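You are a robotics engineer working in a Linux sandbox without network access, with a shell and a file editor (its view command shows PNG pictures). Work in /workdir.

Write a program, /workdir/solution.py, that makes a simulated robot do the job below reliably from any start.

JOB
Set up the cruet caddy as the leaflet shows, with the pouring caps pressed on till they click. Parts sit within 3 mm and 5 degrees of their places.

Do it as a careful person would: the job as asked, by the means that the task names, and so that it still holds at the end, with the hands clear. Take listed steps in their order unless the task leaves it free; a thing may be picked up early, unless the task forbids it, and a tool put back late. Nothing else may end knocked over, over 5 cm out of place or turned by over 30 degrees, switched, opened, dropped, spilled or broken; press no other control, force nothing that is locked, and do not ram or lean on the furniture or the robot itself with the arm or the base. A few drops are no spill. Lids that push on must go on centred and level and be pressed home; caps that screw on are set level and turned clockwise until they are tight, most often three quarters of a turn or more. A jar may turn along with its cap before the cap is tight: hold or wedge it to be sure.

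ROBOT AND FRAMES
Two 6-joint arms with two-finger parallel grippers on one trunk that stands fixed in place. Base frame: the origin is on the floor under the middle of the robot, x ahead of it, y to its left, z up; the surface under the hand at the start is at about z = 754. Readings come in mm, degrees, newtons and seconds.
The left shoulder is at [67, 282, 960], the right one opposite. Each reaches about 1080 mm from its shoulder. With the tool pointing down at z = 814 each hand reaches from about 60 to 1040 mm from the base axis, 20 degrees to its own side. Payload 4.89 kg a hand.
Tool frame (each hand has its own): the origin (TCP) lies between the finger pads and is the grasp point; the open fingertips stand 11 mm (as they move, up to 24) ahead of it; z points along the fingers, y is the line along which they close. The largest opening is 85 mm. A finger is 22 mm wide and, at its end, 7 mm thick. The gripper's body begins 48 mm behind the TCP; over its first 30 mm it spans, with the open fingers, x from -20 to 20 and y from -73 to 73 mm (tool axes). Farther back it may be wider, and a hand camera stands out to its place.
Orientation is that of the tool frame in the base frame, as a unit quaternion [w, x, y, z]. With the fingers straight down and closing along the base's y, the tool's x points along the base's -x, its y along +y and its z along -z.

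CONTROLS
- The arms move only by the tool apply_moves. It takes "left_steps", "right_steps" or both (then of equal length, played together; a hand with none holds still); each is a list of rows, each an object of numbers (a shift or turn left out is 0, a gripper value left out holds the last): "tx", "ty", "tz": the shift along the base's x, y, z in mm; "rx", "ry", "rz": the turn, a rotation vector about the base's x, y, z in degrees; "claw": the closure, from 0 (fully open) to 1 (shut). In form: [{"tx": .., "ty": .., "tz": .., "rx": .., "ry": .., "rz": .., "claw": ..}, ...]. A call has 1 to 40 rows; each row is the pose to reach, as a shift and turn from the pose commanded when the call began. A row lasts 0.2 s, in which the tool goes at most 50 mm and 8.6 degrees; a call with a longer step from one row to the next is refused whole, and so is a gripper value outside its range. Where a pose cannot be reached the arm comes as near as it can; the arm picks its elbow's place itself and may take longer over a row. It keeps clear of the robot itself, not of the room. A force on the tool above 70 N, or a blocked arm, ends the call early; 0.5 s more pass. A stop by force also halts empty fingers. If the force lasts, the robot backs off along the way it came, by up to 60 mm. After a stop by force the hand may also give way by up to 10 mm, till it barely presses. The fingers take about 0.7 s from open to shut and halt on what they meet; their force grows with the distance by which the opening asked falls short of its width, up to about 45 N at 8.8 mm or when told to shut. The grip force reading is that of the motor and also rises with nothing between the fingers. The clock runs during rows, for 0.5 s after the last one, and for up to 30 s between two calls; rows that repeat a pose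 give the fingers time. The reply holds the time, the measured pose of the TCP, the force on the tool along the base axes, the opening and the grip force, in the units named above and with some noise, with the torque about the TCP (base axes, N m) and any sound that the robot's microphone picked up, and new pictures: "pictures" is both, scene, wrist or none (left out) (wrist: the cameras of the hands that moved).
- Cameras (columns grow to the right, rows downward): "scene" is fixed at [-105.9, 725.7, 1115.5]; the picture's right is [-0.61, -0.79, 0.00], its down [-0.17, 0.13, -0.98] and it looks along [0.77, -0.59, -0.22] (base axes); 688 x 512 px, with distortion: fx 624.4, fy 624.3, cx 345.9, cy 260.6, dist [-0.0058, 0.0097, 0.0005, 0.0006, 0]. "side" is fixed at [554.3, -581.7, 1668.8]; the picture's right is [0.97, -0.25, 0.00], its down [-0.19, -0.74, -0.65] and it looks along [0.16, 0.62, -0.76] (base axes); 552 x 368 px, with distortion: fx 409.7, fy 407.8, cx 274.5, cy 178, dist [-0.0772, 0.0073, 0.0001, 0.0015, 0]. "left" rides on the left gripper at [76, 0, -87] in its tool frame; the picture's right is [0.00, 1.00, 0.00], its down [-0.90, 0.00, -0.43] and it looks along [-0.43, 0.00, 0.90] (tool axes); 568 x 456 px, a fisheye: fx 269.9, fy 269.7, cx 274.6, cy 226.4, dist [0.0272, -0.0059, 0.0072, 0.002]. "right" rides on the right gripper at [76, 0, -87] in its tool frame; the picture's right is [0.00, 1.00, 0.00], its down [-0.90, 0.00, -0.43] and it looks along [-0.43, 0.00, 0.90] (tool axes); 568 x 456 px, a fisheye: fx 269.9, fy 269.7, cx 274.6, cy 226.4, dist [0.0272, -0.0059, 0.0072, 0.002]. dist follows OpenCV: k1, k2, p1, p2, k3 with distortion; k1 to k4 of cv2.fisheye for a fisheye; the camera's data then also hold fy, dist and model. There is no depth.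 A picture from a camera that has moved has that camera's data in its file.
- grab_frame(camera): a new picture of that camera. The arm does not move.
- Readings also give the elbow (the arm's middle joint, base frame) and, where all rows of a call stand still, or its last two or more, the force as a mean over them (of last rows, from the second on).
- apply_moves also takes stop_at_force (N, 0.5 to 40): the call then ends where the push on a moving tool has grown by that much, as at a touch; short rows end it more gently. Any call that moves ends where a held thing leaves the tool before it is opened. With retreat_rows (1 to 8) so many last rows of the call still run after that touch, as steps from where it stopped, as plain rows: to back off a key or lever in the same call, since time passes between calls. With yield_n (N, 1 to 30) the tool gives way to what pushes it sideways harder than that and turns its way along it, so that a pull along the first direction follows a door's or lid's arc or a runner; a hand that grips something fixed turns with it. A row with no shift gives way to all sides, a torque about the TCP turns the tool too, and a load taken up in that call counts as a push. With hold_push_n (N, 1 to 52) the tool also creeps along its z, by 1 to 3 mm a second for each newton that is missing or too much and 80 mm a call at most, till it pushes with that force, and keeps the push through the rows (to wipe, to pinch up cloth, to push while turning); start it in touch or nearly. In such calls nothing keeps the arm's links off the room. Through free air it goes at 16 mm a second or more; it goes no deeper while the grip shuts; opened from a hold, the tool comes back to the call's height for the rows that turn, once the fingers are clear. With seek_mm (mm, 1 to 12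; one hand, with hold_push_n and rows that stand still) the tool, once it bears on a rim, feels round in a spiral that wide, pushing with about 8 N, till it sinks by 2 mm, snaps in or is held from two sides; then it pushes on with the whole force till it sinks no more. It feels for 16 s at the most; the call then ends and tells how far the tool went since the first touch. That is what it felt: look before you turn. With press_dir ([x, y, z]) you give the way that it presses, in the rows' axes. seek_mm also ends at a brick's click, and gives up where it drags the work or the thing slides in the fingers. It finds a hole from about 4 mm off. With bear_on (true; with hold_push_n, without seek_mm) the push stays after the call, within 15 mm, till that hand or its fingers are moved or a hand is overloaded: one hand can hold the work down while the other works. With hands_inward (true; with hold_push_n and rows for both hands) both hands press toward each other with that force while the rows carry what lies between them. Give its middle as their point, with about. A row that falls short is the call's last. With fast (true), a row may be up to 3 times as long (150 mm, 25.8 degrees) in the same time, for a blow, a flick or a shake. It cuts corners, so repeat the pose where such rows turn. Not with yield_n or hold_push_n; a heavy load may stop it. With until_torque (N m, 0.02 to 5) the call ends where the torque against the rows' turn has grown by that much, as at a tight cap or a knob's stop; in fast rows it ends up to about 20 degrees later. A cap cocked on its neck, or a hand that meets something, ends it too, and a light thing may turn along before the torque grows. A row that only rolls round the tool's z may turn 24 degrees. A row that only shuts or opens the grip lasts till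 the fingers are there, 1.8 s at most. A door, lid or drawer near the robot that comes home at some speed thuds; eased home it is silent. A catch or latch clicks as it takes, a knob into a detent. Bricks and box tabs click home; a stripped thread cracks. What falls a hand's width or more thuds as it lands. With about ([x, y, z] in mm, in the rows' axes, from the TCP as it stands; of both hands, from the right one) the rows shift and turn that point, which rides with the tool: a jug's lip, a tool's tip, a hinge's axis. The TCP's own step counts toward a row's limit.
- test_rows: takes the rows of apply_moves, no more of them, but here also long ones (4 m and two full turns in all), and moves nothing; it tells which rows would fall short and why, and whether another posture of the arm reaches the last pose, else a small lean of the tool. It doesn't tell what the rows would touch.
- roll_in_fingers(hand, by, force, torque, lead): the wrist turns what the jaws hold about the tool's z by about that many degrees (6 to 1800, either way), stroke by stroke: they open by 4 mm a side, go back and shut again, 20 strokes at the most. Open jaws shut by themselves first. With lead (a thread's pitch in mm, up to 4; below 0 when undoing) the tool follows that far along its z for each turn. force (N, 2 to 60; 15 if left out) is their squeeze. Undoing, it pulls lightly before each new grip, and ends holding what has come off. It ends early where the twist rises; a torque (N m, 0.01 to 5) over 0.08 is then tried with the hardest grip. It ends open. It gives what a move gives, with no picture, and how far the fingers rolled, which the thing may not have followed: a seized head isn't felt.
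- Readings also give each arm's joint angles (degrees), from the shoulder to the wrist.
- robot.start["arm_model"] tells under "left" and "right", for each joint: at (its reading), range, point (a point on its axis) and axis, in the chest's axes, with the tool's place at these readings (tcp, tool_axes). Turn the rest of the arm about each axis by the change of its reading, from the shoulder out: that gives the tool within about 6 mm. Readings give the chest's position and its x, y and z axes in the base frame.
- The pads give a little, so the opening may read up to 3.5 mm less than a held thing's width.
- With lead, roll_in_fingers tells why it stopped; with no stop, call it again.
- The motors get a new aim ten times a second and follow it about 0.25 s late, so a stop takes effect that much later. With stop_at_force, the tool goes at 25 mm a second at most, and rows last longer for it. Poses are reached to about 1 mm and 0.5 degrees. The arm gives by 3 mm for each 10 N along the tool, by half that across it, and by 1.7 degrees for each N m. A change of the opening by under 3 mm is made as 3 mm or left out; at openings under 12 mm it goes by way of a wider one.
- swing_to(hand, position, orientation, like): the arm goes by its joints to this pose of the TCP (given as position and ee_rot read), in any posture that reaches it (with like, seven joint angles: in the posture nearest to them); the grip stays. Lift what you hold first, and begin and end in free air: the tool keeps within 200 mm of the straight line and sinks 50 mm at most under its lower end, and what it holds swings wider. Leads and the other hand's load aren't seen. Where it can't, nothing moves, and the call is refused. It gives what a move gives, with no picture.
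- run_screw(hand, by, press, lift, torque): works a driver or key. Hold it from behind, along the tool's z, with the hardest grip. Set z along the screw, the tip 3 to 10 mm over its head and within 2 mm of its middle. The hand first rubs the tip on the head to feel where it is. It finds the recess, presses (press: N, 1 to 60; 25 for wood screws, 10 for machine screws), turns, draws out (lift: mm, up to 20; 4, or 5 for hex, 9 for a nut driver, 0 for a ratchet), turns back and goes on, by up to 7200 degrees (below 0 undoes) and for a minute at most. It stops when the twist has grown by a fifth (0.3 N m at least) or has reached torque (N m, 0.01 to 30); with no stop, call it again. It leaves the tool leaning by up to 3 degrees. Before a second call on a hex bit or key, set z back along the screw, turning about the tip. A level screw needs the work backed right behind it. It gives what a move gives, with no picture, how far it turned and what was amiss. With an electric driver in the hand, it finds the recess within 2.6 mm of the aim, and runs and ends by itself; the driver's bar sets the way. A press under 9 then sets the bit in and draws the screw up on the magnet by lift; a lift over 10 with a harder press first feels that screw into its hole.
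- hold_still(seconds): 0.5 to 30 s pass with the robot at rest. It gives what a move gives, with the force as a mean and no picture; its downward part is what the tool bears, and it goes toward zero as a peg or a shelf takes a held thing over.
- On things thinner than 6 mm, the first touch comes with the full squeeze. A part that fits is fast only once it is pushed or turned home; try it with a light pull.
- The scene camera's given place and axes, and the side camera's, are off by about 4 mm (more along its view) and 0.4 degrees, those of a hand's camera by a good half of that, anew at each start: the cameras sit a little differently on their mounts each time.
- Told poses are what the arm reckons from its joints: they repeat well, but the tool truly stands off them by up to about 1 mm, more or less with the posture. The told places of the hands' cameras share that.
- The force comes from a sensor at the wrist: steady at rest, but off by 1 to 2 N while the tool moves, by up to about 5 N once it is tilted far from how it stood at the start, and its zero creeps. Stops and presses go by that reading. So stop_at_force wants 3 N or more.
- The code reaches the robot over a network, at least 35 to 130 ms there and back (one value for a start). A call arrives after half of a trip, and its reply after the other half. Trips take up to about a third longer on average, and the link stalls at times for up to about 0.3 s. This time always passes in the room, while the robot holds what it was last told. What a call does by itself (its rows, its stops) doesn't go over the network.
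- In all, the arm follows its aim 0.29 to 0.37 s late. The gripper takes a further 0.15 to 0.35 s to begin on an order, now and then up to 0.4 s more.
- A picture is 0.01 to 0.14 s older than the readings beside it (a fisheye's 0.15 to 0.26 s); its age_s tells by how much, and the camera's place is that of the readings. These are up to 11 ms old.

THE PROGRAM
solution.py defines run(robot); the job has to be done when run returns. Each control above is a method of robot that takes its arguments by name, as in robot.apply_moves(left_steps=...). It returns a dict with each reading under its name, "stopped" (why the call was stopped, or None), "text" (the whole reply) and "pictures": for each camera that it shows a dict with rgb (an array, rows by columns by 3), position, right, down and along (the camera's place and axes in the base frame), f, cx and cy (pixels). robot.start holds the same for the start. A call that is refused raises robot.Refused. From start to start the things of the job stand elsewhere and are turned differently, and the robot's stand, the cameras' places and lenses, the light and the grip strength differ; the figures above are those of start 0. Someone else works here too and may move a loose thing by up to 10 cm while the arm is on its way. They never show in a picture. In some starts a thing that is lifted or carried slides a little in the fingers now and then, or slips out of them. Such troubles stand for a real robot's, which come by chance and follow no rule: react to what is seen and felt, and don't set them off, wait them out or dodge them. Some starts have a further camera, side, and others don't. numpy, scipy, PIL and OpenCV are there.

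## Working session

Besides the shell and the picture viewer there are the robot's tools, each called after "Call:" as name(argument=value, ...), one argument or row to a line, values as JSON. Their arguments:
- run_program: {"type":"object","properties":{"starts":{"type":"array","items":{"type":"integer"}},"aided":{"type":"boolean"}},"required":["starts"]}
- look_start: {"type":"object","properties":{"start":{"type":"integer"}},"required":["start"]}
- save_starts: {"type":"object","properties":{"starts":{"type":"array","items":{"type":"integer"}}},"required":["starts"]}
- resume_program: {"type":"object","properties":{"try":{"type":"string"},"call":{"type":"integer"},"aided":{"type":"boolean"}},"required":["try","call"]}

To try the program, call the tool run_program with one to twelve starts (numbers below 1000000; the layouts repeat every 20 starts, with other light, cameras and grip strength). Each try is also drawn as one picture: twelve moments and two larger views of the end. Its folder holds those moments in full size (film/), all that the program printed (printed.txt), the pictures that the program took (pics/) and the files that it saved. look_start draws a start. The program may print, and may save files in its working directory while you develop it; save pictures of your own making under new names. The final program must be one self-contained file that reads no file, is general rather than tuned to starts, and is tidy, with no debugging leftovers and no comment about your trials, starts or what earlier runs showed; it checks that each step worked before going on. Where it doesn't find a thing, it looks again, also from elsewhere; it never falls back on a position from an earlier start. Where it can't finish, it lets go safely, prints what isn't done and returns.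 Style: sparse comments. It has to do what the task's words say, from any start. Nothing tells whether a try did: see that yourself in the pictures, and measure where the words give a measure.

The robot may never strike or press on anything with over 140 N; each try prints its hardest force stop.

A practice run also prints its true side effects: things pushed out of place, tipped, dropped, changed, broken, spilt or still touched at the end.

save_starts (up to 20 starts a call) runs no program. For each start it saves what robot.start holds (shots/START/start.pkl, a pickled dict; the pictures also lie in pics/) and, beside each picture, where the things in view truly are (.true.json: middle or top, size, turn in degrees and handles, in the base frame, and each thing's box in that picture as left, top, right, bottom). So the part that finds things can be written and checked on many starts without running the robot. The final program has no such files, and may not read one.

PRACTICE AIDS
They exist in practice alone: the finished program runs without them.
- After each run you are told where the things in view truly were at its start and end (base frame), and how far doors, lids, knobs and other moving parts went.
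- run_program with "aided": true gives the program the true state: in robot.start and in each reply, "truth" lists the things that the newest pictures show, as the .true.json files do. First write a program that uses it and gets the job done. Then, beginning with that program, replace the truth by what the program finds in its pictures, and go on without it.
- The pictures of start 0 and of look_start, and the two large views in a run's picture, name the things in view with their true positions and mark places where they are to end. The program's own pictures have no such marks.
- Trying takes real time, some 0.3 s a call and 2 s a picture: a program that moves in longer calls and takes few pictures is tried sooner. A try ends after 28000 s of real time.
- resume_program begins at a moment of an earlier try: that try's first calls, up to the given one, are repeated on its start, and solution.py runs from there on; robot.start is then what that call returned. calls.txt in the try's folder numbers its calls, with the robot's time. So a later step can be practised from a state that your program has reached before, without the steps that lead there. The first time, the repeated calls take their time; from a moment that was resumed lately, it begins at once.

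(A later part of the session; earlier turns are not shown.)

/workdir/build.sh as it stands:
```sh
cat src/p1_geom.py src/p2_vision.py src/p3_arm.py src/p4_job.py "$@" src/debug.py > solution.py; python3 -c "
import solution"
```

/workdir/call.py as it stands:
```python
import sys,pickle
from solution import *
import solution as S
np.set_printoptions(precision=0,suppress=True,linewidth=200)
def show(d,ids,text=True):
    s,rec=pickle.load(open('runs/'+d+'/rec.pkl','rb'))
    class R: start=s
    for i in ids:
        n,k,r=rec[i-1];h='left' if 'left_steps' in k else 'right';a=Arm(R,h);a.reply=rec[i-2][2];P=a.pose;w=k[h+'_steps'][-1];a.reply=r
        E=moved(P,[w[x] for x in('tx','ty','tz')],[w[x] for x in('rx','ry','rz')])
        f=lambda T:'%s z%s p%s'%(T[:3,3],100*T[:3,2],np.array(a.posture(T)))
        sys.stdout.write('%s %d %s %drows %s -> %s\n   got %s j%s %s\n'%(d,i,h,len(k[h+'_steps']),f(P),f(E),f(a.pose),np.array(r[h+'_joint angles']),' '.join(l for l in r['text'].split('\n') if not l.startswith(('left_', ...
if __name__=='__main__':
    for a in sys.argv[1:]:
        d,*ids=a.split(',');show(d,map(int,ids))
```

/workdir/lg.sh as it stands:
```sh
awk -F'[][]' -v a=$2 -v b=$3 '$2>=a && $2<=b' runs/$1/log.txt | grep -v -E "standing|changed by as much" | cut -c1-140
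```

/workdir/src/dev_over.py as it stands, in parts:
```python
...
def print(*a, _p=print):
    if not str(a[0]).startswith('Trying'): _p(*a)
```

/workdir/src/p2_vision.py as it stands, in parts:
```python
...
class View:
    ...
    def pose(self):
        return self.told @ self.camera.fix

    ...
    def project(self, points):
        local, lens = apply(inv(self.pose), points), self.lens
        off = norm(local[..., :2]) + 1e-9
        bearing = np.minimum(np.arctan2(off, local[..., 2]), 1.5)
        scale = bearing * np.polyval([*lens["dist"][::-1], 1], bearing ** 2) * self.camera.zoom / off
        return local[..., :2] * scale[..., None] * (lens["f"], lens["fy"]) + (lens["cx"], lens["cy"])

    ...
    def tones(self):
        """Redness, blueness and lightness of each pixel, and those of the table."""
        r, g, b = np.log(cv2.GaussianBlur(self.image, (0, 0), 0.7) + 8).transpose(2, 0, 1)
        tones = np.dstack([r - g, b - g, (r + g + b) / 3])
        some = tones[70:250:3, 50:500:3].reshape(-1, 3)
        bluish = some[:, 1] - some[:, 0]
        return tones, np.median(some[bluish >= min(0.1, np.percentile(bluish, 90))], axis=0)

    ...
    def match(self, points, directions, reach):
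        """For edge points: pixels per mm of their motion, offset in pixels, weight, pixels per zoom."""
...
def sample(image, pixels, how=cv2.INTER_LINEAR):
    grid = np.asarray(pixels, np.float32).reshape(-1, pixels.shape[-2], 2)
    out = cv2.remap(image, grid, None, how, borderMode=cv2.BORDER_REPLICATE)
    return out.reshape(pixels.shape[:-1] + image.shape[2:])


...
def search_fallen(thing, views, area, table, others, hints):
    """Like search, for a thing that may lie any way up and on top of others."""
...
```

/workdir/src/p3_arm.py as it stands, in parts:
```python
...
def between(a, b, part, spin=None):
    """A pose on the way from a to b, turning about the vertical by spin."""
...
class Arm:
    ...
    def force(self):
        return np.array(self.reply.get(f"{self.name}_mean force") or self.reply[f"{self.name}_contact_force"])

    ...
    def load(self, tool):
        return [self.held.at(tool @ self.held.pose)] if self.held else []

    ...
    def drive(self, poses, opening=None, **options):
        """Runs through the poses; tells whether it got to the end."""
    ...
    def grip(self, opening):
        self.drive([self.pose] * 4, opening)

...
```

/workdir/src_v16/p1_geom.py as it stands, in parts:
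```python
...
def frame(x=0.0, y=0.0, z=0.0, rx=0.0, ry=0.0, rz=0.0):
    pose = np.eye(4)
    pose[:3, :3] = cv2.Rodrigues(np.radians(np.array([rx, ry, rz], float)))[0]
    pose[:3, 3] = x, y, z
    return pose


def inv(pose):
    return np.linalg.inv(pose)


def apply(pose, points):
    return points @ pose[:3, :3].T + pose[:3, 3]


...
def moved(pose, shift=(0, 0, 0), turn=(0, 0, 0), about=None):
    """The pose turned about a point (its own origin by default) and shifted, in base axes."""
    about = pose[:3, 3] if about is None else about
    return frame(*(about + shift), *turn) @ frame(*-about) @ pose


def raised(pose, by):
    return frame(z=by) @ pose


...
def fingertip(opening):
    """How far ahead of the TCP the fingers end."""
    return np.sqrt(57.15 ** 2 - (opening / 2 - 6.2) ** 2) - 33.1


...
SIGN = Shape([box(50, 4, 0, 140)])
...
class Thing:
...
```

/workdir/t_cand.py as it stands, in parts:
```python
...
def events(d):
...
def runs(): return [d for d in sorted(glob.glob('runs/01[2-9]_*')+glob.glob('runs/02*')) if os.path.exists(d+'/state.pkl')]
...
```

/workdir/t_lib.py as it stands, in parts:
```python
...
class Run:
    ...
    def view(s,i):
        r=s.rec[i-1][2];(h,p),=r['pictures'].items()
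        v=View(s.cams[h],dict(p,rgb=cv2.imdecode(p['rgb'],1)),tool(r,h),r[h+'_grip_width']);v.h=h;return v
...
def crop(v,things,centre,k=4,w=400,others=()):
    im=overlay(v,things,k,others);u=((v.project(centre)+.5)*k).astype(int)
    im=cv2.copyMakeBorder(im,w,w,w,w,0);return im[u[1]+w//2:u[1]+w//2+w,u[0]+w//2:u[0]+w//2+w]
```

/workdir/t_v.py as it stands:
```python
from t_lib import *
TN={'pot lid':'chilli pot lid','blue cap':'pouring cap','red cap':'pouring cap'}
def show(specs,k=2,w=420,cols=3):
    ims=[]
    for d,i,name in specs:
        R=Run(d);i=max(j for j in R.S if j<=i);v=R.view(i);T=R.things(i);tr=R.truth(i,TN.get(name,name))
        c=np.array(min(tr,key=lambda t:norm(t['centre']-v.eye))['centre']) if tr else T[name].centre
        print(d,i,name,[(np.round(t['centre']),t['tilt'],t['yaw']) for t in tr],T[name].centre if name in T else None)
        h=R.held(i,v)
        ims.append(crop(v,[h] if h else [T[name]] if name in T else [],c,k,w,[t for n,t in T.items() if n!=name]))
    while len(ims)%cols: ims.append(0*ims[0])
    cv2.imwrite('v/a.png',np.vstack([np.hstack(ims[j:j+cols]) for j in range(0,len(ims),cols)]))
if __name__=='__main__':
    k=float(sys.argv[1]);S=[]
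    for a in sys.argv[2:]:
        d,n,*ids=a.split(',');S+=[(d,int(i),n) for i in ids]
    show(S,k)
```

```bash
cd /workdir && sh lg.sh 020_start150 515 540 | cut -c1-150; python3 - <<'EOF'
import pickle
s,rec=pickle.load(open('runs/020_start150/rec.pkl','rb'))
for a,b in((526,540),(602,612),(699,710)):
  for i in range(a,b):
    n,k,r=rec[i-1];h='left' if 'left_steps' in k else 'right';w=k[h+'_steps'][-1]
    print(i,h,len(k[h+'_steps']),round(85*(1-w['claw']),1) if 'claw' in w else '',r[h+'_grip_width'],r[h+'_gripper_force'],r[h+'_contact_force'],(r['stopped'] or '')[:60],r.get('heard'))
  print()
EOF
python3 t_v.py 1.5 "020_start150,wipes carton,524,526,538" "020_start150,wipes carton,595,601,611"
```

```text
[515] lowered -0.98 <-0.22 -0.67 -0.98 | -0.24 -0.05 -0.36>
[522] track caddy <-0.01 0.03 0.18 | -0.00 -0.00 0.00> 0.90
[522] track chilli pot <0.16 0.38 0.00 | -0.00 0.00 -0.64> 0.84
[522] sits chilli pot <33.84 -43.88 8.00 | -0.00 -0.00 179.36> <0.16 0.38 0.00 | -0.00 0.00 -0.64>
[522] == wipes carton 52 ((45.35 right 50 0.00 0.00))
[525] track wipes carton <-0.37 0.58 -0.80 | -0.00 -0.00 -0.01> 0.96
[527] track wipes carton <0.06 -0.26 0.16 | -0.00 -0.01 0.02> 0.97
[530]   * {'stopped': 'stopped in row 4 (right hand): the held thing left the tool; the commanded '}
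[536]   * {'stopped': 'stopped in row 4 (right hand): the held thing left the tool; the commanded ', 'heard': 'crack'}
[538] grip 66.40 0.10
[538] held 0.38
[540] TROUBLE the wipes carton is not where it was
526 right 8 85.0 85.1 0.0 [-0.9, -0.4, -0.2]  None
527 right 1  85.1 0.0 [-0.9, -0.2, -0.3]  None
528 right 6 66.0 66.4 0.0 [-0.7, 0.4, -0.7]  None
529 right 8  66.4 0.0 [-1.1, 0.0, -0.1]  None
530 right 4 48.0 53.9 2.1 [-0.6, 0.2, 0.0] stopped in row 4 (right hand): the held thing left the tool; None
531 right 4 66.0 66.4 0.0 [-0.7, -0.1, -0.2]  None
532 right 4 47.2 47.5 0.0 [-0.8, -0.1, -0.1]  None
533 right 4 66.0 66.4 0.0 [-0.6, 0.1, -0.2]  None
534 right 4 46.2 46.9 1.6 [-0.5, -0.1, -0.2]  None
535 right 4 66.0 66.0 0.0 [-0.6, -0.2, -0.1]  None
536 right 4 45.2 45.5 2.2 [-1.0, -0.1, -0.2] stopped in row 4 (right hand): the held thing left the tool; crack
537 right 4 66.0 66.4 0.1 [-1.1, 0.0, -0.3]  None
538 right 1  66.4 0.1 [-1.0, 0.2, -0.2]  None
539 right 4 74.4 74.4 0.1 [-1.1, 0.1, -0.2]  None

602 right 6 66.0 66.4 0.1 [1.4, -0.6, -0.3]  None
603 right 14  66.4 0.1 [0.2, 0.2, -0.2]  None
604 right 4 48.0 48.4 0.0 [0.5, -0.1, -0.2]  None
605 right 4 66.0 66.4 0.1 [0.3, -0.1, -0.2]  None
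606 right 4 47.2 47.3 0.2 [0.4, -0.1, -0.1]  None
607 right 4 66.0 66.4 0.0 [0.4, -0.2, -0.2]  None
608 right 4 46.2 46.9 1.5 [0.7, -0.3, 0.9]  None
609 right 4 66.0 66.0 0.2 [0.7, -0.3, -0.1]  None
610 right 4 45.2 46.0 4.9 [0.9, -0.2, 1.5]  None
611 right 1  46.0 4.4 [0.8, -0.2, 1.4]  None

699 right 6 66.0 66.4 0.1 [1.5, -0.5, -0.7]  None
700 right 14  66.4 0.1 [1.5, 0.3, -0.8]  None
701 right 4 48.0 48.4 0.1 [1.0, 0.3, -0.9]  None
702 right 4 66.0 66.4 0.1 [1.0, 0.2, -1.0]  None
703 right 4 47.2 47.5 1.6 [1.4, 0.2, -0.5]  None
704 right 4 66.0 65.6 0.1 [1.3, 0.5, -1.1]  None
705 right 4 46.2 53.2 1.2 [0.6, -0.4, -0.5] stopped in row 4 (right hand): the held thing left the tool; None
706 right 4 66.0 66.9 0.0 [0.5, -0.2, -0.8]  None
707 right 4 45.2 53.2 2.0 [1.0, 0.3, -0.9] stopped in row 4 (right hand): the held thing left the tool; None
708 right 4 66.0 66.0 0.1 [0.5, 0.3, -0.7]  None
709 right 1  66.0 0.1 [0.6, 0.2, -0.7]  None

020_start150 522 wipes carton [(array([845., -93., 787.]), 0, -117.0)] [844.9  -93.19 787.07]
020_start150 525 wipes carton [(array([845., -93., 787.]), 0, -117.0)] [844.9  -93.19 787.07]
020_start150 538 wipes carton [(array([845., -93., 787.]), 0, -117.0)] [844.47 -93.33 786.44]
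020_start150 595 wipes carton [(array([834.,  32., 851.]), 145, 80.0)] None
020_start150 601 wipes carton [(array([834.,  32., 851.]), 145, 80.0)] [835.3   30.15 853.86]
020_start150 611 wipes carton [(array([836.,  32., 851.]), 144, 80.0)] [835.48  30.79 852.15]
```

View /workdir/v/a.png

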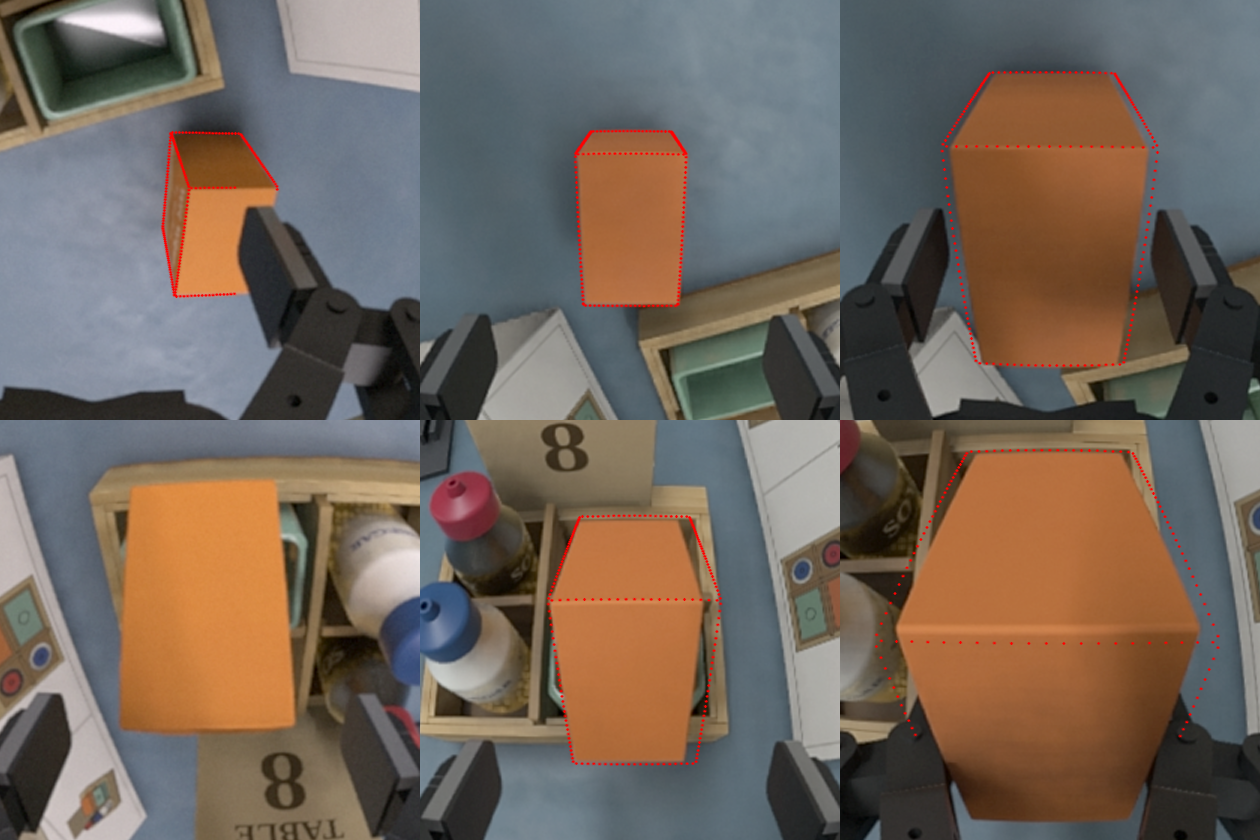

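```bash
cd /workdir && python3 - <<'EOF'
import pickle,glob,re,os
out={}
for d in sorted(glob.glob('runs/0*')):
    if not os.path.exists(d+'/log.txt') or not os.path.exists(d+'/rec.pkl'): continue
    L=open(d+'/log.txt').read().split('\n');cur=None;rec=None
    for l in L:
        m=re.match(r'\[(\d+)\] == (shift )?([a-z ]+)',l)
        if m: cur=m[3].strip()
        m=re.match(r'\[(\d+)\] grip ',l)
        if m and cur and cur.startswith('wipes'):
            if rec is None: rec=pickle.load(open(d+'/rec.pkl','rb'))[1]
            i=int(m[1]);s=[]
            while True:
                n,k,r=rec[i-1];h='left' if 'left_steps' in k else 'right';w=k[h+'_steps'][-1];i-=1
                if 'stop_at_force' in k: break
                if 'claw' in w: s.append('%.1f>%.1f/%.1f%s'%(85*(1-w['claw']),r[h+'_grip_width'],r[h+'_gripper_force'],'!' if r['stopped'] else ''))
            out.setdefault(s[-1][0],[]).append(d[5:].replace('start','')+':'+','.join(s[::-1]))
for k,v in out.items(): print(k,len(v));print(' '.join(x if k!='7' else x.split(':')[1].replace('78.0>','') for x in v))
EOF
```

```text
7 63
77.5>79.6/4.2 77.5>79.2/4.4 77.5>79.2/5.9 77.5>79.4/3.9 77.5>79.2/4.6 77.5>78.0/0.0! 77.5>78.3/0.1 77.5>78.3/0.1 77.5>79.2/7.7 77.5>79.6/4.6 77.5>79.6/4.0 77.5>79.2/7.1 77.5>79.2/9.5 79.5/4.1 79.5/3.5 79.6/4.1 79.2/5.4 79.6/3.0 79.5/4.2 79.7/4.4 79.2/1.1!,85.0>85.2/0.0,77.2>78.0/2.0!,85.0>84.7/0.0,76.2>78.0/5.4 79.6/4.4 79.7/3.6 78.0/11.6! 79.6/3.5 79.5/4.5 79.6/3.0 79.5/3.1 79.7/3.9 79.6/3.7 79.6/3.7 79.6/4.1 79.7/2.9 79.6/3.7 79.6/3.5 79.7/3.4 79.6/4.3 79.6/4.0 79.2/4.3 79.7/3.2 79.5/3.0 79.7/4.6 79.5/3.3 79.7/4.0 79.6/3.7 79.6/4.3 79.5/2.6 79.5/2.5,85.0>85.1/0.0,77.2>79.5/4.2 79.5/4.3 79.4/4.5 79.0/4.7 79.5/4.5 79.5/4.4 79.6/4.2 79.6/3.7 79.6/4.0 79.5/3.8 79.5/3.9 85.2/1.1!,85.0>85.2/0.1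,77.2>78.5/4.2 78.8/1.9,85.0>85.2/0.0,77.2>78.8/6.0 78.8/1.3,85.0>85.2/0.0,77.2>78.5/4.0 79.2/4.0 79.6/4.7
4 16
011_67:48.0>49.7/7.0 011_70:48.0>49.7/4.5 012_81:48.0>48.8/2.7! 012_84:48.0>49.7/5.6 012_99:48.0>49.6/5.4 017_127:48.0>49.7/3.5 017_130:48.0>49.6/4.0 019_140:48.0>49.6/4.3 019_140:48.0>49.6/4.4 020_140:48.0>49.6/5.0 020_140:48.0>49.6/3.7 020_149:48.0>51.6/22.3 020_150:48.0>53.9/2.1!,66.0>66.4/0.0,47.2>47.5/0.0,66.0>66.4/0.0,46.2>46.9/1.6,66.0>66.0/0.0,45.2>45.5/2.2!,66.0>66.4/0.1 020_150:48.0>48.4/0.0,66.0>66.4/0.1,47.2>47.3/0.2,66.0>66.4/0.0,46.2>46.9/1.5,66.0>66.0/0.2,45.2>46.0/4.9 020_150:48.0>48.4/1.4,66.0>66.4/0.0,47.2>47.3/7.7 020_150:48.0>48.4/0.1,66.0>66.4/0.1,47.2>47.5/1.6,66.0>65.6/0.1,46.2>53.2/1.2!,66.0>66.9/0.0,45.2>53.2/2.0!,66.0>66.0/0.1
```

```bash
cd /workdir && cat > src/dev_exp.py <<'EOF'


def run(robot):
    a = Arm.__new__(Arm); a.robot, a.name, a.reply, a.clicked = robot, 'right', robot.start, False
    P = a.pose
    def g(w):
        a.grip(w); return '%.1f>%.1f/%.1f%s' % (w, a.opening, a.reply['right_gripper_force'], '!' if a.reply['stopped'] else '')
    for ask in (49.6, 49.2, 48.8, 48.4, 48.0, 47.6, 47.0):
        s = [g(ask + 3.3), g(ask)]
        ok = a.drive([raised(P, z) for z in (3, 9, 20, 40, 60, 70, 70)], pictures='wrist')
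        t = [t for t in a.reply['truth'] if 'wipes' in t['name']]
        print(s, ok, a.opening, a.reply['right_gripper_force'], a.force, [(t['centre'], t['size']) for t in t])
        a.drive([raised(P, z) for z in (60, 45, 30, 20, 12, 6, 3, 1, 0, 0)]); g(60)
EOF
sh build.sh src/dev_exp.py; sed -n 525,532p runs/020_start150/calls.txt | cut -c1-150
```

```text
525 1628.3 s apply_moves
526 1632.1 s apply_moves
527 1633.0 s apply_moves
528 1635.6 s apply_moves
529 1638.0 s apply_moves
530 1640.5 s apply_moves
531 1642.7 s apply_moves
532 1644.8 s apply_moves
```

Call:
resume_program(
  try="020_start150",
  call=529,
  aided=true,
)

```text
start 150: the program crashed; ended at 1644 s after 3 calls; force stops 0; side effects: cd pot was dropped, not set down; cd vinegar was dropped, not set down; cd soy was dropped, not set down; picture: runs/021_start150/film.png
truly, at the start (base frame, mm): cruet caddy middle [806.0, 84.0, 773.0], turned -9.0 degrees; long divider middle [681.0, 356.0, 784.0], turned -89.0 degrees; short divider middle [597.0, 356.0, 784.0], turned -89.0 degrees; number sign middle [897.0, 453.0, 828.0], turned -87.0 degrees; soy cruet middle [791.0, -321.0, 800.0], turned -115.0 degrees; vinegar cruet middle [682.0, -141.0, 800.0], turned 73.0 degrees; chilli pot middle [746.0, -58.0, 780.0], turned -20.0 degrees; chilli pot lid middle [585.0, -46.0, 764.0], turned 138.0 degrees; wipes carton middle [840.0, -90.0, 787.0], turned -118.0 degrees; pouring cap middle [477.0, -141.0, 763.0], turned -132.0 degrees; pouring cap middle [660.0, 150.0, 763.0], turned -95.0 degrees; divider rest middle [639.0, 356.0, 761.0], turned -89.0 degrees; sign rest middle [897.0, 453.0, 761.0], turned -87.0 degrees
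truly, at the end (base frame, mm): cruet caddy middle [806.0, 84.0, 773.0], turned -9.0 degrees; long divider middle [805.0, 75.0, 784.0], turned -9.0 degrees; short divider middle [791.0, 77.0, 784.0], turned 80.0 degrees; number sign middle [818.0, 153.0, 828.0], turned 171.0 degrees; soy cruet middle [763.0, 116.0, 808.0], turned 63.0 degrees; vinegar cruet middle [752.0, 51.0, 808.0], turned -1.0 degrees; chilli pot middle [833.0, 35.0, 788.0], turned -10.0 degrees; chilli pot lid middle [585.0, -46.0, 764.0], turned 138.0 degrees; wipes carton middle [845.0, -93.0, 787.0], turned -117.0 degrees; pouring cap middle [763.0, 116.0, 861.0], turned -44.0 degrees; pouring cap middle [752.0, 51.0, 861.0], turned -100.0 degrees; leaflet middle [1058.0, 155.0, 883.0], turned -99.0 degrees; divider rest middle [640.0, 356.0, 761.0], turned -90.0 degrees
 ~~~~^^^^^^^^^^^^^
  File "solution.py", line 1724, in run
    ok = a.drive([raised(P, z) for z in (3, 9, 20, 40, 60, 70, 70)], pictures='wrist')
  File "solution.py", line 857, in drive
    self.reply = self.robot.apply_moves(**{f"{self.name}_steps": rows}, **options)
                 ~~~~~~~~~~~~~~~~~~~~~~^^^^^^^^^^^^^^^^^^^^^^^^^^^^^^^^^^^^^^^^^^^
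  File "solution.py", line 1754, in f
    _STATE[len(_REC)] = ([_pack(t) for t in _JOB[0].others()], {a.name: a.held and _pack(a.held) for a in _JOB[0].arms})
                                            ~~~~^^^
IndexError: list index out of range

Traceback (most recent call last):
  File "solution.py", line 1773, in run
    pickle.dump((_STATE, {a.name: (a.camera.fix, a.camera.zoom, a.camera.mounts) for a in _JOB[0].arms}, _JOB[0].table), open('state.pkl', 'wb'))
                                                                                          ~~~~^^^
IndexError: list index out of range
```

```bash
cd /workdir && cat src/p1_geom.py src/p2_vision.py src/p3_arm.py src/dev_exp.py > solution.py
```

```text
(no output)
```

Call:
resume_program(
  try="020_start150",
  call=529,
  aided=true,
)

```text
start 150: the program ran to its end; ended at 1710 s after 35 calls; force stops 0; side effects: cd wipes broken; cd pot was dropped, not set down; cd vinegar was dropped, not set down; cd soy was dropped, not set down; picture: runs/022_start150/film.png
truly, at the start (base frame, mm): cruet caddy middle [806.0, 84.0, 773.0], turned -9.0 degrees; long divider middle [681.0, 356.0, 784.0], turned -89.0 degrees; short divider middle [597.0, 356.0, 784.0], turned -89.0 degrees; number sign middle [897.0, 453.0, 828.0], turned -87.0 degrees; soy cruet middle [791.0, -321.0, 800.0], turned -115.0 degrees; vinegar cruet middle [682.0, -141.0, 800.0], turned 73.0 degrees; chilli pot middle [746.0, -58.0, 780.0], turned -20.0 degrees; chilli pot lid middle [585.0, -46.0, 764.0], turned 138.0 degrees; wipes carton middle [840.0, -90.0, 787.0], turned -118.0 degrees; pouring cap middle [477.0, -141.0, 763.0], turned -132.0 degrees; pouring cap middle [660.0, 150.0,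 763.0], turned -95.0 degrees; divider rest middle [639.0, 356.0, 761.0], turned -89.0 degrees; sign rest middle [897.0, 453.0, 761.0], turned -87.0 degrees
truly, at the end (base frame, mm): cruet caddy middle [806.0, 84.0, 773.0], turned -9.0 degrees; long divider middle [805.0, 75.0, 784.0], turned -9.0 degrees; short divider middle [791.0, 77.0, 784.0], turned 80.0 degrees; number sign middle [818.0, 153.0, 828.0], turned 171.0 degrees; soy cruet middle [763.0, 116.0, 808.0], turned 63.0 degrees; vinegar cruet middle [752.0, 51.0, 808.0], turned -1.0 degrees; chilli pot middle [833.0, 35.0, 788.0], turned -10.0 degrees; chilli pot lid middle [585.0, -46.0, 764.0], turned 138.0 degrees; wipes carton middle [845.0, -93.0, 787.0], turned -117.0 degrees; pouring cap middle [763.0, 116.0, 861.0], turned -44.0 degrees; pouring cap middle [752.0, 51.0, 861.0], turned -100.0 degrees; leaflet middle [1058.0, 155.0, 883.0], turned -99.0 degrees; divider rest middle [640.0, 356.0, 761.0], turned -90.0 degrees
['52.9>53.2/0.0', '49.6>50.4/0.0'] True 50.4 0.1 [-1.3  0.  -0.6] [([845.0, -93.0, 787.0], [80.0, 50.0, 75.0])]
['52.5>52.4/0.2', '49.2>49.9/1.8'] True 49.5 1.3 [-1.3 -0.1 -2.1] [([845.0, -94.0, 856.0], [80.0, 50.0, 75.0])]
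['52.1>52.8/0.0', '48.8>49.5/3.1'] True 49.5 3.3 [-0.5  0.3 -1.7] [([845.0, -93.0, 857.0], [80.0, 50.0, 75.0])]
['51.7>51.7/0.1', '48.4>58.3/0.0!'] True 48.4 0.1 [-0.6  0.5 -1.2] [([845.0, -93.0, 787.0], [80.0, 50.0, 75.0])]
['51.3>51.3/0.1', '48.0>48.4/0.0'] True 48.4 0.1 [-0.3  0.3 -0.4] [([845.0, -93.0, 787.0], [80.0, 50.0, 75.0])]
['50.9>51.3/0.0', '47.6>48.4/0.0'] True 48.4 0.1 [-0.8  0.4 -1.3] [([845.0, -93.0, 787.0], [80.0, 50.0, 75.0])]
['50.3>50.4/0.0', '47.0>47.3/0.0'] True 47.3 0.0 [ 0.  -0.4 -0.7] [([845.0, -93.0, 787.0], [80.0, 50.0, 75.0])]
```

```bash
cd /workdir && cat > src/dev_exp.py <<'EOF'


def run(robot):
    a = Arm.__new__(Arm); a.robot, a.name, a.reply, a.clicked = robot, 'right', robot.start, False
    P = a.pose
    def g(w):
        a.grip(w); return '%.1f>%.1f/%.1f%s' % (w, a.opening, a.reply['right_gripper_force'], '!' if a.reply['stopped'] else '')
    def test(P, asks, wide):
        for ask in asks:
            s = [g(ask)]
            f = []
            for z in (1, 2, 4, 7):
                a.drive([raised(P, -z)] * 4); f.append(a.force[2])
            print(s, a.opening, a.reply['right_gripper_force'], np.round(f, 1))
            g(wide); a.drive([P] * 3)
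    test(P, (49.6, 49.4, 49.2, 49.2, 49.0), 60)
    g(85); a.drive([raised(P, z) for z in range(10, 80, 10)])
    Q = moved(P, turn=(0, 0, 90)); Q[2, 3] = 824.5 - 12 + fingertip(80)
    a.drive([between(raised(P, 70), raised(Q, 50), k / 14) for k in range(1, 15)]); a.drive([raised(Q, z) for z in (40, 30, 20, 10, 5, 0, 0)])
    test(Q, (79.8, 79.6, 79.4, 79.2, 79.2, 79.0, 79.0, 78.8, 78.8, 78.6, 78.4, 78.2, 78.0), 85)
EOF
cat src/p1_geom.py src/p2_vision.py src/p3_arm.py src/dev_exp.py > solution.py; ls runs/019_start150; grep -l broken runs/*/*.txt runs/*/*.json 2>/dev/null
```

```text
calls.txt
film
film.png
log.txt
pics
printed.txt
rec.pkl
solution.py
state.pkl
```

Call:
resume_program(
  try="020_start150",
  call=529,
)

```text
start 150: the program ran to its end; ended at 1849 s after 130 calls; force stops 0; side effects: cd pot was dropped, not set down; cd vinegar was dropped, not set down; cd soy was dropped, not set down; picture: runs/023_start150/film.png
truly, at the start (base frame, mm): cruet caddy middle [806.0, 84.0, 773.0], turned -9.0 degrees; long divider middle [681.0, 356.0, 784.0], turned -89.0 degrees; short divider middle [597.0, 356.0, 784.0], turned -89.0 degrees; number sign middle [897.0, 453.0, 828.0], turned -87.0 degrees; soy cruet middle [791.0, -321.0, 800.0], turned -115.0 degrees; vinegar cruet middle [682.0, -141.0, 800.0], turned 73.0 degrees; chilli pot middle [746.0, -58.0, 780.0], turned -20.0 degrees; chilli pot lid middle [585.0, -46.0, 764.0], turned 138.0 degrees; wipes carton middle [840.0, -90.0, 787.0], turned -118.0 degrees; pouring cap middle [477.0, -141.0, 763.0], turned -132.0 degrees; pouring cap middle [660.0, 150.0, 763.0], turned -95.0 degrees; divider rest middle [639.0, 356.0, 761.0], turned -89.0 degrees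; sign rest middle [897.0, 453.0, 761.0], turned -87.0 degrees
truly, at the end (base frame, mm): cruet caddy middle [806.0, 84.0, 773.0], turned -9.0 degrees; long divider middle [805.0, 75.0, 784.0], turned -9.0 degrees; short divider middle [791.0, 77.0, 784.0], turned 80.0 degrees; number sign middle [818.0, 153.0, 828.0], turned 171.0 degrees; soy cruet middle [763.0, 116.0, 808.0], turned 63.0 degrees; vinegar cruet middle [752.0, 51.0, 808.0], turned -1.0 degrees; chilli pot middle [833.0, 35.0, 788.0], turned -10.0 degrees; chilli pot lid middle [585.0, -46.0, 764.0], turned 138.0 degrees; wipes carton middle [846.0, -95.0, 787.0], turned -117.0 degrees; pouring cap middle [763.0, 116.0, 861.0], turned -44.0 degrees; pouring cap middle [752.0, 51.0, 861.0], turned -100.0 degrees; leaflet middle [1058.0, 155.0, 883.0], turned -99.0 degrees; divider rest middle [640.0, 356.0, 761.0], turned -90.0 degrees
['49.6>50.4/0.0'] 50.4 0.1 [ 0.4  0.1  0.2 -0.4]
['49.4>49.5/1.9'] 49.9 1.6 [-1.2  1.1  2.   1.2]
['49.2>49.9/1.0'] 49.9 0.5 [-0.2 -0.6  0.2  0. ]
['49.2>49.5/2.9'] 49.5 2.5 [-1.   1.9  2.6  2.2]
['49.0>49.5/3.6'] 49.5 4.1 [1.2 2.7 4.5 3.6]
['79.8>80.3/0.1'] 80.3 0.0 [-0.6 -0.6 -0.3  0. ]
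['79.6>80.3/0.1'] 80.3 0.1 [-1.2 -0.8 -0.2 -0.3]
['79.4>80.1/1.8'] 79.6 1.7 [1.2 1.4 1.2 1.9]
['79.2>79.6/1.4'] 80.1 2.0 [1.3 0.6 1.5 0.9]
['79.2>80.1/1.6'] 79.6 1.6 [-1.   0.6  1.9  1.3]
['79.0>80.1/1.4'] 79.6 1.9 [-0.7  0.8  1.8  1.9]
['79.0>80.1/1.8'] 80.1 1.9 [1.1 1.4 1.5 1.9]
['78.8>79.6/1.3'] 80.1 1.4 [-1.1  0.9  1.   1.2]
['78.8>79.6/1.6'] 79.6 2.1 [0.4 0.2 1.1 2.1]
['78.6>79.6/1.7'] 79.6 1.2 [1.  1.8 1.1 1.2]
['78.4>79.2/3.6'] 79.6 3.8 [0.3 3.3 3.9 3.3]
['78.2>79.6/4.0'] 79.6 4.5 [1.4 3.5 3.9 4. ]
['78.0>79.2/4.1'] 79.6 4.3 [-1.  -0.2  2.   4.2]
```

```bash
cd /workdir && grep -l crack runs/*/log.txt | while read f; do echo $f; grep -B3 -A2 crack $f | cut -c1-130| grep -v track; done; for f in runs/0*/log.txt; do awk -v f=$f '/== /{c=$0} /left the tool/{ if (c ~ /wipes/) print f, $1, substr(c,1,70)}' $f; done
```

```text
runs/020_start150/log.txt
[530]   * {'stopped': 'stopped in row 4 (right hand): the held thing left the tool; the commanded '}
[536]   * {'stopped': 'stopped in row 4 (right hand): the held thing left the tool; the commanded ', 'heard': 'crack'}
[538] grip 66.40 0.10
[538] held 0.38
runs/007_start49/log.txt [215] [208] == wipes carton (31.05 right)
runs/010_start48/log.txt [465] [453] == wipes carton 39.65 right 52
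runs/010_start48/log.txt [465] [453] == wipes carton 39.65 right 52
runs/011_start67/log.txt [275] [266] == wipes carton 27.79 left 52
runs/011_start67/log.txt [277] [266] == wipes carton 27.79 left 52
runs/011_start72/log.txt [257] [249] == wipes carton inf None 52
runs/012_start81/log.txt [161] [153] == wipes carton 14.93
runs/020_start149/log.txt [774] [766] == wipes carton 52 ((32.31 right 80 0.00 0.00))
runs/020_start150/log.txt [530] [522] == wipes carton 52 ((45.35 right 50 0.00 0.00))
runs/020_start150/log.txt [536] [522] == wipes carton 52 ((45.35 right 50 0.00 0.00))
runs/020_start150/log.txt [705] [692] == wipes carton 52 ((85.94 right 50 33.36 52.50) (3.93 left 80 5
runs/020_start150/log.txt [707] [692] == wipes carton 52 ((85.94 right 50 33.36 52.50) (3.93 left 80 5
```

```bash
cd /workdir && python3 - <<'EOF'
s=open('src/dev_exp.py').read()
s=s.replace("s = [g(ask)]","s = [g(w) for w in ask]").replace("(1, 2, 4, 7)","(3, 7)").replace("'!' if a.reply['stopped'] else ''","('!' if a.reply['stopped'] else '') + (a.reply.get('heard') or '')")
s=s.replace("    test(P, (49.6, 49.4, 49.2, 49.2, 49.0), 60)\n","    test(P, [(49,)] * 5 + [(52, 49)] * 4, 66)\n")
s=s.replace("test(Q, (79.8, 79.6, 79.4, 79.2, 79.2, 79.0, 79.0, 78.8, 78.8, 78.6, 78.4, 78.2, 78.0), 85)","""test(Q, [(82, 79), (79, 78), (79, 77), (79, 76), (79, 76), (79, 76), (79,)], 85)
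    a.drive([raised(Q, z) for z in range(10, 60, 10)]); a.drive([between(raised(Q, 50), raised(P, 70), k / 14) for k in range(1, 15)]); a.drive([raised(P, z) for z in (55, 40, 30, 20, 10, 5, 0, 0)])
    test(P, [(49, 46)] * 3 + [(49,)], 66)""")
open('src/dev_exp.py','w').write(s)
EOF
cat src/p1_geom.py src/p2_vision.py src/p3_arm.py src/dev_exp.py > solution.py
```

```text
(no output)
```

Call:
resume_program(
  try="020_start150",
  call=529,
)

```text
start 150: the program ran to its end; ended at 1843 s after 120 calls; force stops 0; side effects: cd pot was dropped, not set down; cd vinegar was dropped, not set down; cd soy was dropped, not set down; picture: runs/024_start150/film.png
truly, at the start (base frame, mm): cruet caddy middle [806.0, 84.0, 773.0], turned -9.0 degrees; long divider middle [681.0, 356.0, 784.0], turned -89.0 degrees; short divider middle [597.0, 356.0, 784.0], turned -89.0 degrees; number sign middle [897.0, 453.0, 828.0], turned -87.0 degrees; soy cruet middle [791.0, -321.0, 800.0], turned -115.0 degrees; vinegar cruet middle [682.0, -141.0, 800.0], turned 73.0 degrees; chilli pot middle [746.0, -58.0, 780.0], turned -20.0 degrees; chilli pot lid middle [585.0, -46.0, 764.0], turned 138.0 degrees; wipes carton middle [840.0, -90.0, 787.0], turned -118.0 degrees; pouring cap middle [477.0, -141.0, 763.0], turned -132.0 degrees; pouring cap middle [660.0, 150.0, 763.0], turned -95.0 degrees; divider rest middle [639.0, 356.0, 761.0], turned -89.0 degrees; sign rest middle [897.0, 453.0, 761.0], turned -87.0 degrees
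truly, at the end (base frame, mm): cruet caddy middle [806.0, 84.0, 773.0], turned -9.0 degrees; long divider middle [805.0, 75.0, 784.0], turned -9.0 degrees; short divider middle [791.0, 77.0, 784.0], turned 80.0 degrees; number sign middle [818.0, 153.0, 828.0], turned 171.0 degrees; soy cruet middle [763.0, 116.0, 808.0], turned 63.0 degrees; vinegar cruet middle [752.0, 51.0, 808.0], turned -1.0 degrees; chilli pot middle [833.0, 35.0, 788.0], turned -10.0 degrees; chilli pot lid middle [585.0, -46.0, 764.0], turned 138.0 degrees; wipes carton middle [846.0, -91.0, 787.0], turned -117.0 degrees; pouring cap middle [763.0, 116.0, 861.0], turned -44.0 degrees; pouring cap middle [752.0, 51.0, 861.0], turned -100.0 degrees; leaflet middle [1058.0, 155.0, 883.0], turned -99.0 degrees; divider rest middle [640.0, 356.0, 761.0], turned -90.0 degrees
['49.0>49.9/1.7'] 49.9 2.0 [2.3 1.9]
['49.0>49.5/3.3'] 49.5 3.1 [3.1 3.7]
['49.0>49.9/0.4'] 49.9 1.5 [0.7 1. ]
['49.0>49.5/3.2'] 49.5 3.5 [2.9 3.1]
['49.0>49.5/3.7'] 49.5 3.8 [1.2 3.9]
['52.0>52.4/0.1', '49.0>49.9/1.6'] 49.9 1.4 [0.6 0.9]
['52.0>51.9/0.1', '49.0>49.5/3.6'] 49.5 3.2 [2.9 3.4]
['52.0>52.4/0.0', '49.0>49.9/1.3'] 49.9 1.1 [1.1 1. ]
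['52.0>51.9/0.1', '49.0>49.5/2.6'] 49.5 2.8 [2.4 3. ]
['82.0>82.5/0.0', '79.0>79.6/1.2'] 79.6 2.0 [1.6 1.4]
['79.0>80.1/1.6', '78.0>85.1/0.2!'] 78.1 0.1 [-0.8  0.4]
['79.0>79.2/0.1', '77.0>79.2/0.1'] 76.8 2.4 [-0.5  2.3]
['79.0>79.2/0.1', '76.0>76.8/1.4'] 76.8 1.4 [1.6 1.4]
['79.0>79.2/0.1', '76.0>76.8/1.9'] 76.8 1.6 [1.  1.6]
['79.0>79.2/0.1', '76.0>76.8/1.7'] 76.8 2.3 [1.4 1.4]
['79.0>79.2/0.0'] 79.2 0.1 [-0.4 -0.2]
['49.0>49.9/1.8', '46.0>48.8/16.9'] 48.8 17.7 [ 6.5 19. ]
['49.0>49.9/1.6', '46.0>48.8/16.3'] 48.8 16.7 [-1.4 -1.7]
['49.0>49.9/1.6', '46.0>48.8/16.8'] 49.3 17.6 [ 6.2 17.2]
['49.0>49.9/0.8'] 49.9 1.1 [-1.3 -1. ]
```

```bash
cd /workdir && sh build.sh && python3 call.py 020_start151,358,359,381,382,405,428 | cut -c1-200; python3 t_v.py 1.2 "020_start151,blue cap,357,380,403" "020_start149,chilli pot,640,683,687"
```

```text
020_start151 358 left 6rows [546.  41. 812.] z[  -0.    0. -100.] p[510. -25. -83.] -> [546.  41. 811.] z[   0.    0. -100.] p[510. -25. -83.]
   got [546.  41. 812.] z[  -0.    0. -100.] p[510. -25. -82.] j[ 25.  31.   0. 103. 134.  90. -83.] left joints allow a turn about the tool's z of: [90.0, -250.0]
020_start151 359 left 7rows [546.  41. 812.] z[  -0.    0. -100.] p[510. -25. -82.] -> [546.  41. 777.] z[  -0.    0. -100.] p[505. -25. -82.]
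   got [547.  41. 780.] z[  -0.    0. -100.] p[507. -25. -83.] j[ 25.  34.   0. 103. 137.  90. -83.] left joints allow a turn about the tool's z of: [90.0, -250.0] stopped in row 7 (left hand): the fo
020_start151 381 left 6rows [546.  40. 811.] z[   0.    0. -100.] p[511. -26. -89.] -> [546.  41. 811.] z[   0.    0. -100.] p[510. -25. -89.]
   got [546.  42. 811.] z[  -0.   -1. -100.] p[509. -25. -89.] j[ 25.  31.   0. 103. 134.  90. -89.] left joints allow a turn about the tool's z of: [80.0, -260.0]
020_start151 382 left 7rows [546.  42. 811.] z[  -0.   -1. -100.] p[509. -25. -89.] -> [546.  41. 776.] z[  -0.   -1. -100.] p[504. -25. -89.]
   got [546.  42. 781.] z[  -1.   -1. -100.] p[505. -25. -89.] j[ 25.  34.   0. 104. 138.  90. -89.] left joints allow a turn about the tool's z of: [80.0, -260.0] stopped in row 7 (left hand): the fo
020_start151 405 left 7rows [546.  41. 811.] z[   0.    0. -100.] p[510. -25. -88.] -> [546.  41. 776.] z[   0.    0. -100.] p[505. -25. -88.]
   got [546.  41. 781.] z[  -0.    1. -100.] p[507. -25. -88.] j[ 26.  34.   0. 104. 137.  90. -88.] left joints allow a turn about the tool's z of: [80.0, -260.0] stopped in row 7 (left hand): the fo
020_start151 428 left 7rows [546.  41. 811.] z[  -0.    0. -100.] p[511. -25. -93.] -> [546.  41. 776.] z[  -0.    0. -100.] p[506. -25. -93.]
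   got [546.  42. 781.] z[  -0.    0. -100.] p[507. -25. -94.] j[ 25.  34.   0. 103. 137.  90. -94.] left joints allow a turn about the tool's z of: [80.0, -260.0] stopped in row 7 (left hand): the fo
020_start151 357 blue cap [(array([ 523., -144.,  756.]), 0, -108.0), (array([546.,  42., 764.]), 0, 147.0)] [546.37  41.37 763.34]
020_start151 380 blue cap [(array([ 523., -144.,  756.]), 0, -108.0), (array([546.,  42., 764.]), 0, 147.0)] [545.95  40.91 763.  ]
020_start151 403 blue cap [(array([ 523., -144.,  756.]), 0, -108.0), (array([546.,  42., 764.]), 0, 147.0)] [546.27  41.42 763.12]
020_start149 640 chilli pot [(array([548.,  -2., 965.]), 135, -30.0)] None
020_start149 683 chilli pot [(array([ 656., -194.,  769.]), 90, -6.0)] [ 656.91 -196.29  766.32]
020_start149 687 chilli pot [(array([ 652., -210.,  769.]), 90, -14.0)] [ 657.04 -195.43  767.12]
```

View /workdir/v/a.png

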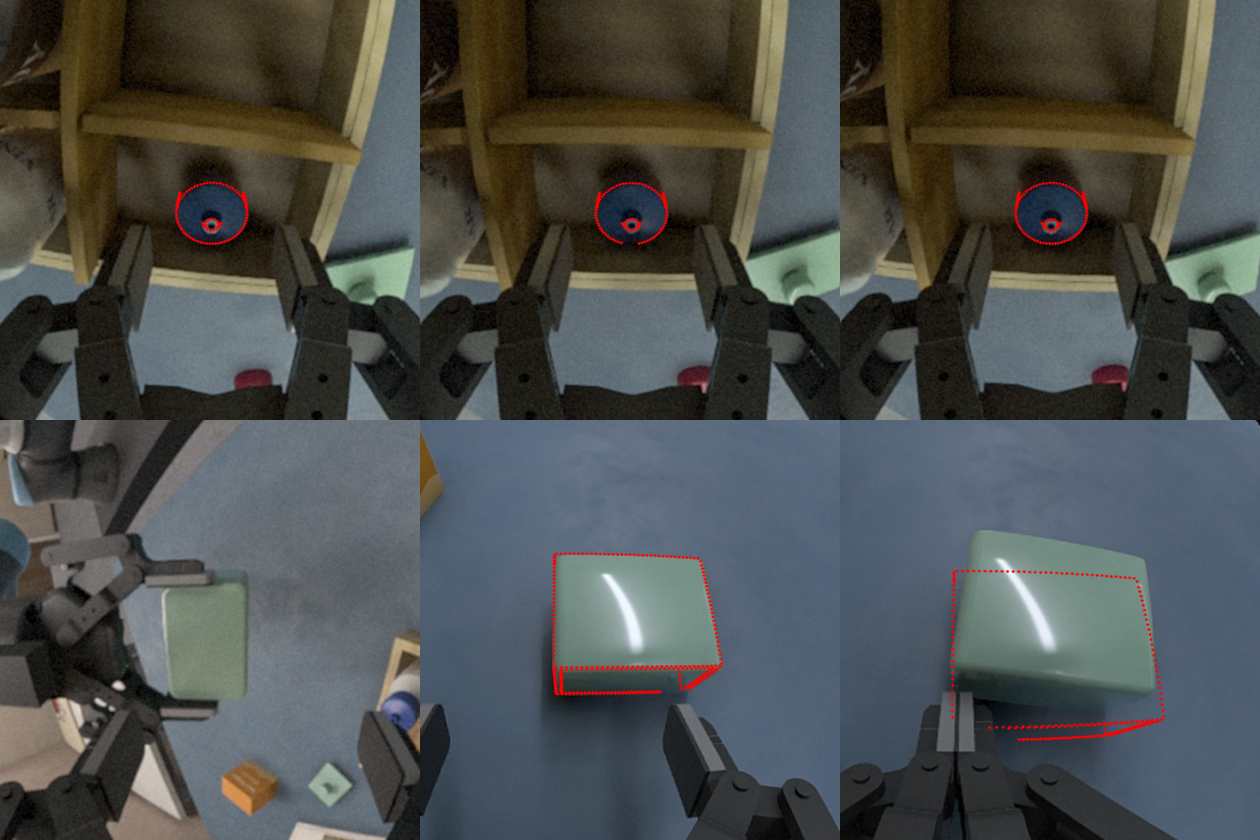

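```bash
cd /workdir && cat > t_pot.py <<'EOF'
from t_cand import *
E=[e for d in runs() for e in events(d) if e[2].name=='chilli pot' and e[5]['tilt']>30]
ims=[]
for key,R,th,V,oth,t,reach in [e for e in E if e[6]==50][::2][:6]:
    print(key);ims.append(np.vstack([crop(v,[],np.array(t['centre']),1.3,220,oth) for v in V]))
print(len(E));cv2.imwrite('v/a.png',np.hstack(ims))
R=Run('020_start152');v=R.view(139);s,f=search_fallen(Thing('s',SIGN,'wood'),[R.view(i) for i in(137,139,141)],[(840,920),(140,220)],R.table,[],[frame(882,181,R.table+8,rz=-110)])
P=f.pose if f.pose[2,2]>0 else f.pose@frame(z=140,rx=180)
y=4*np.sign(apply(inv(P),v.eye)[1]);g=np.array([[(x,y,z) for x in range(-24,25,2)] for z in range(0,140,4)],float)
L=sample(v.tones[0],v.project(apply(P,g)))[...,2];print(dict(zip(range(0,140,4),np.int32(100*(L.mean(1)-np.median(L))).tolist())))
EOF
python3 t_pot.py
```

```text
019_start149:253
020_start140:583
020_start149:627
020_start149:679
020_start149:724
020_start150:480
21
{0: -124, 4: -78, 8: -72, 12: -43, 16: -24, 20: -15, 24: -6, 28: -2, 32: 0, 36: 1, 40: 2, 44: 4, 48: 4, 52: 5, 56: 5, 60: 5, 64: 5, 68: 5, 72: 5, 76: -25, 80: -24, 84: -24, 88: -23, 92: -20, 96: -21, 100: -24, 104: -25, 108: -23, 112: -1, 116: 5, 120: -21, 124: -31, 128: -29, 132: -10, 136: 0}
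```

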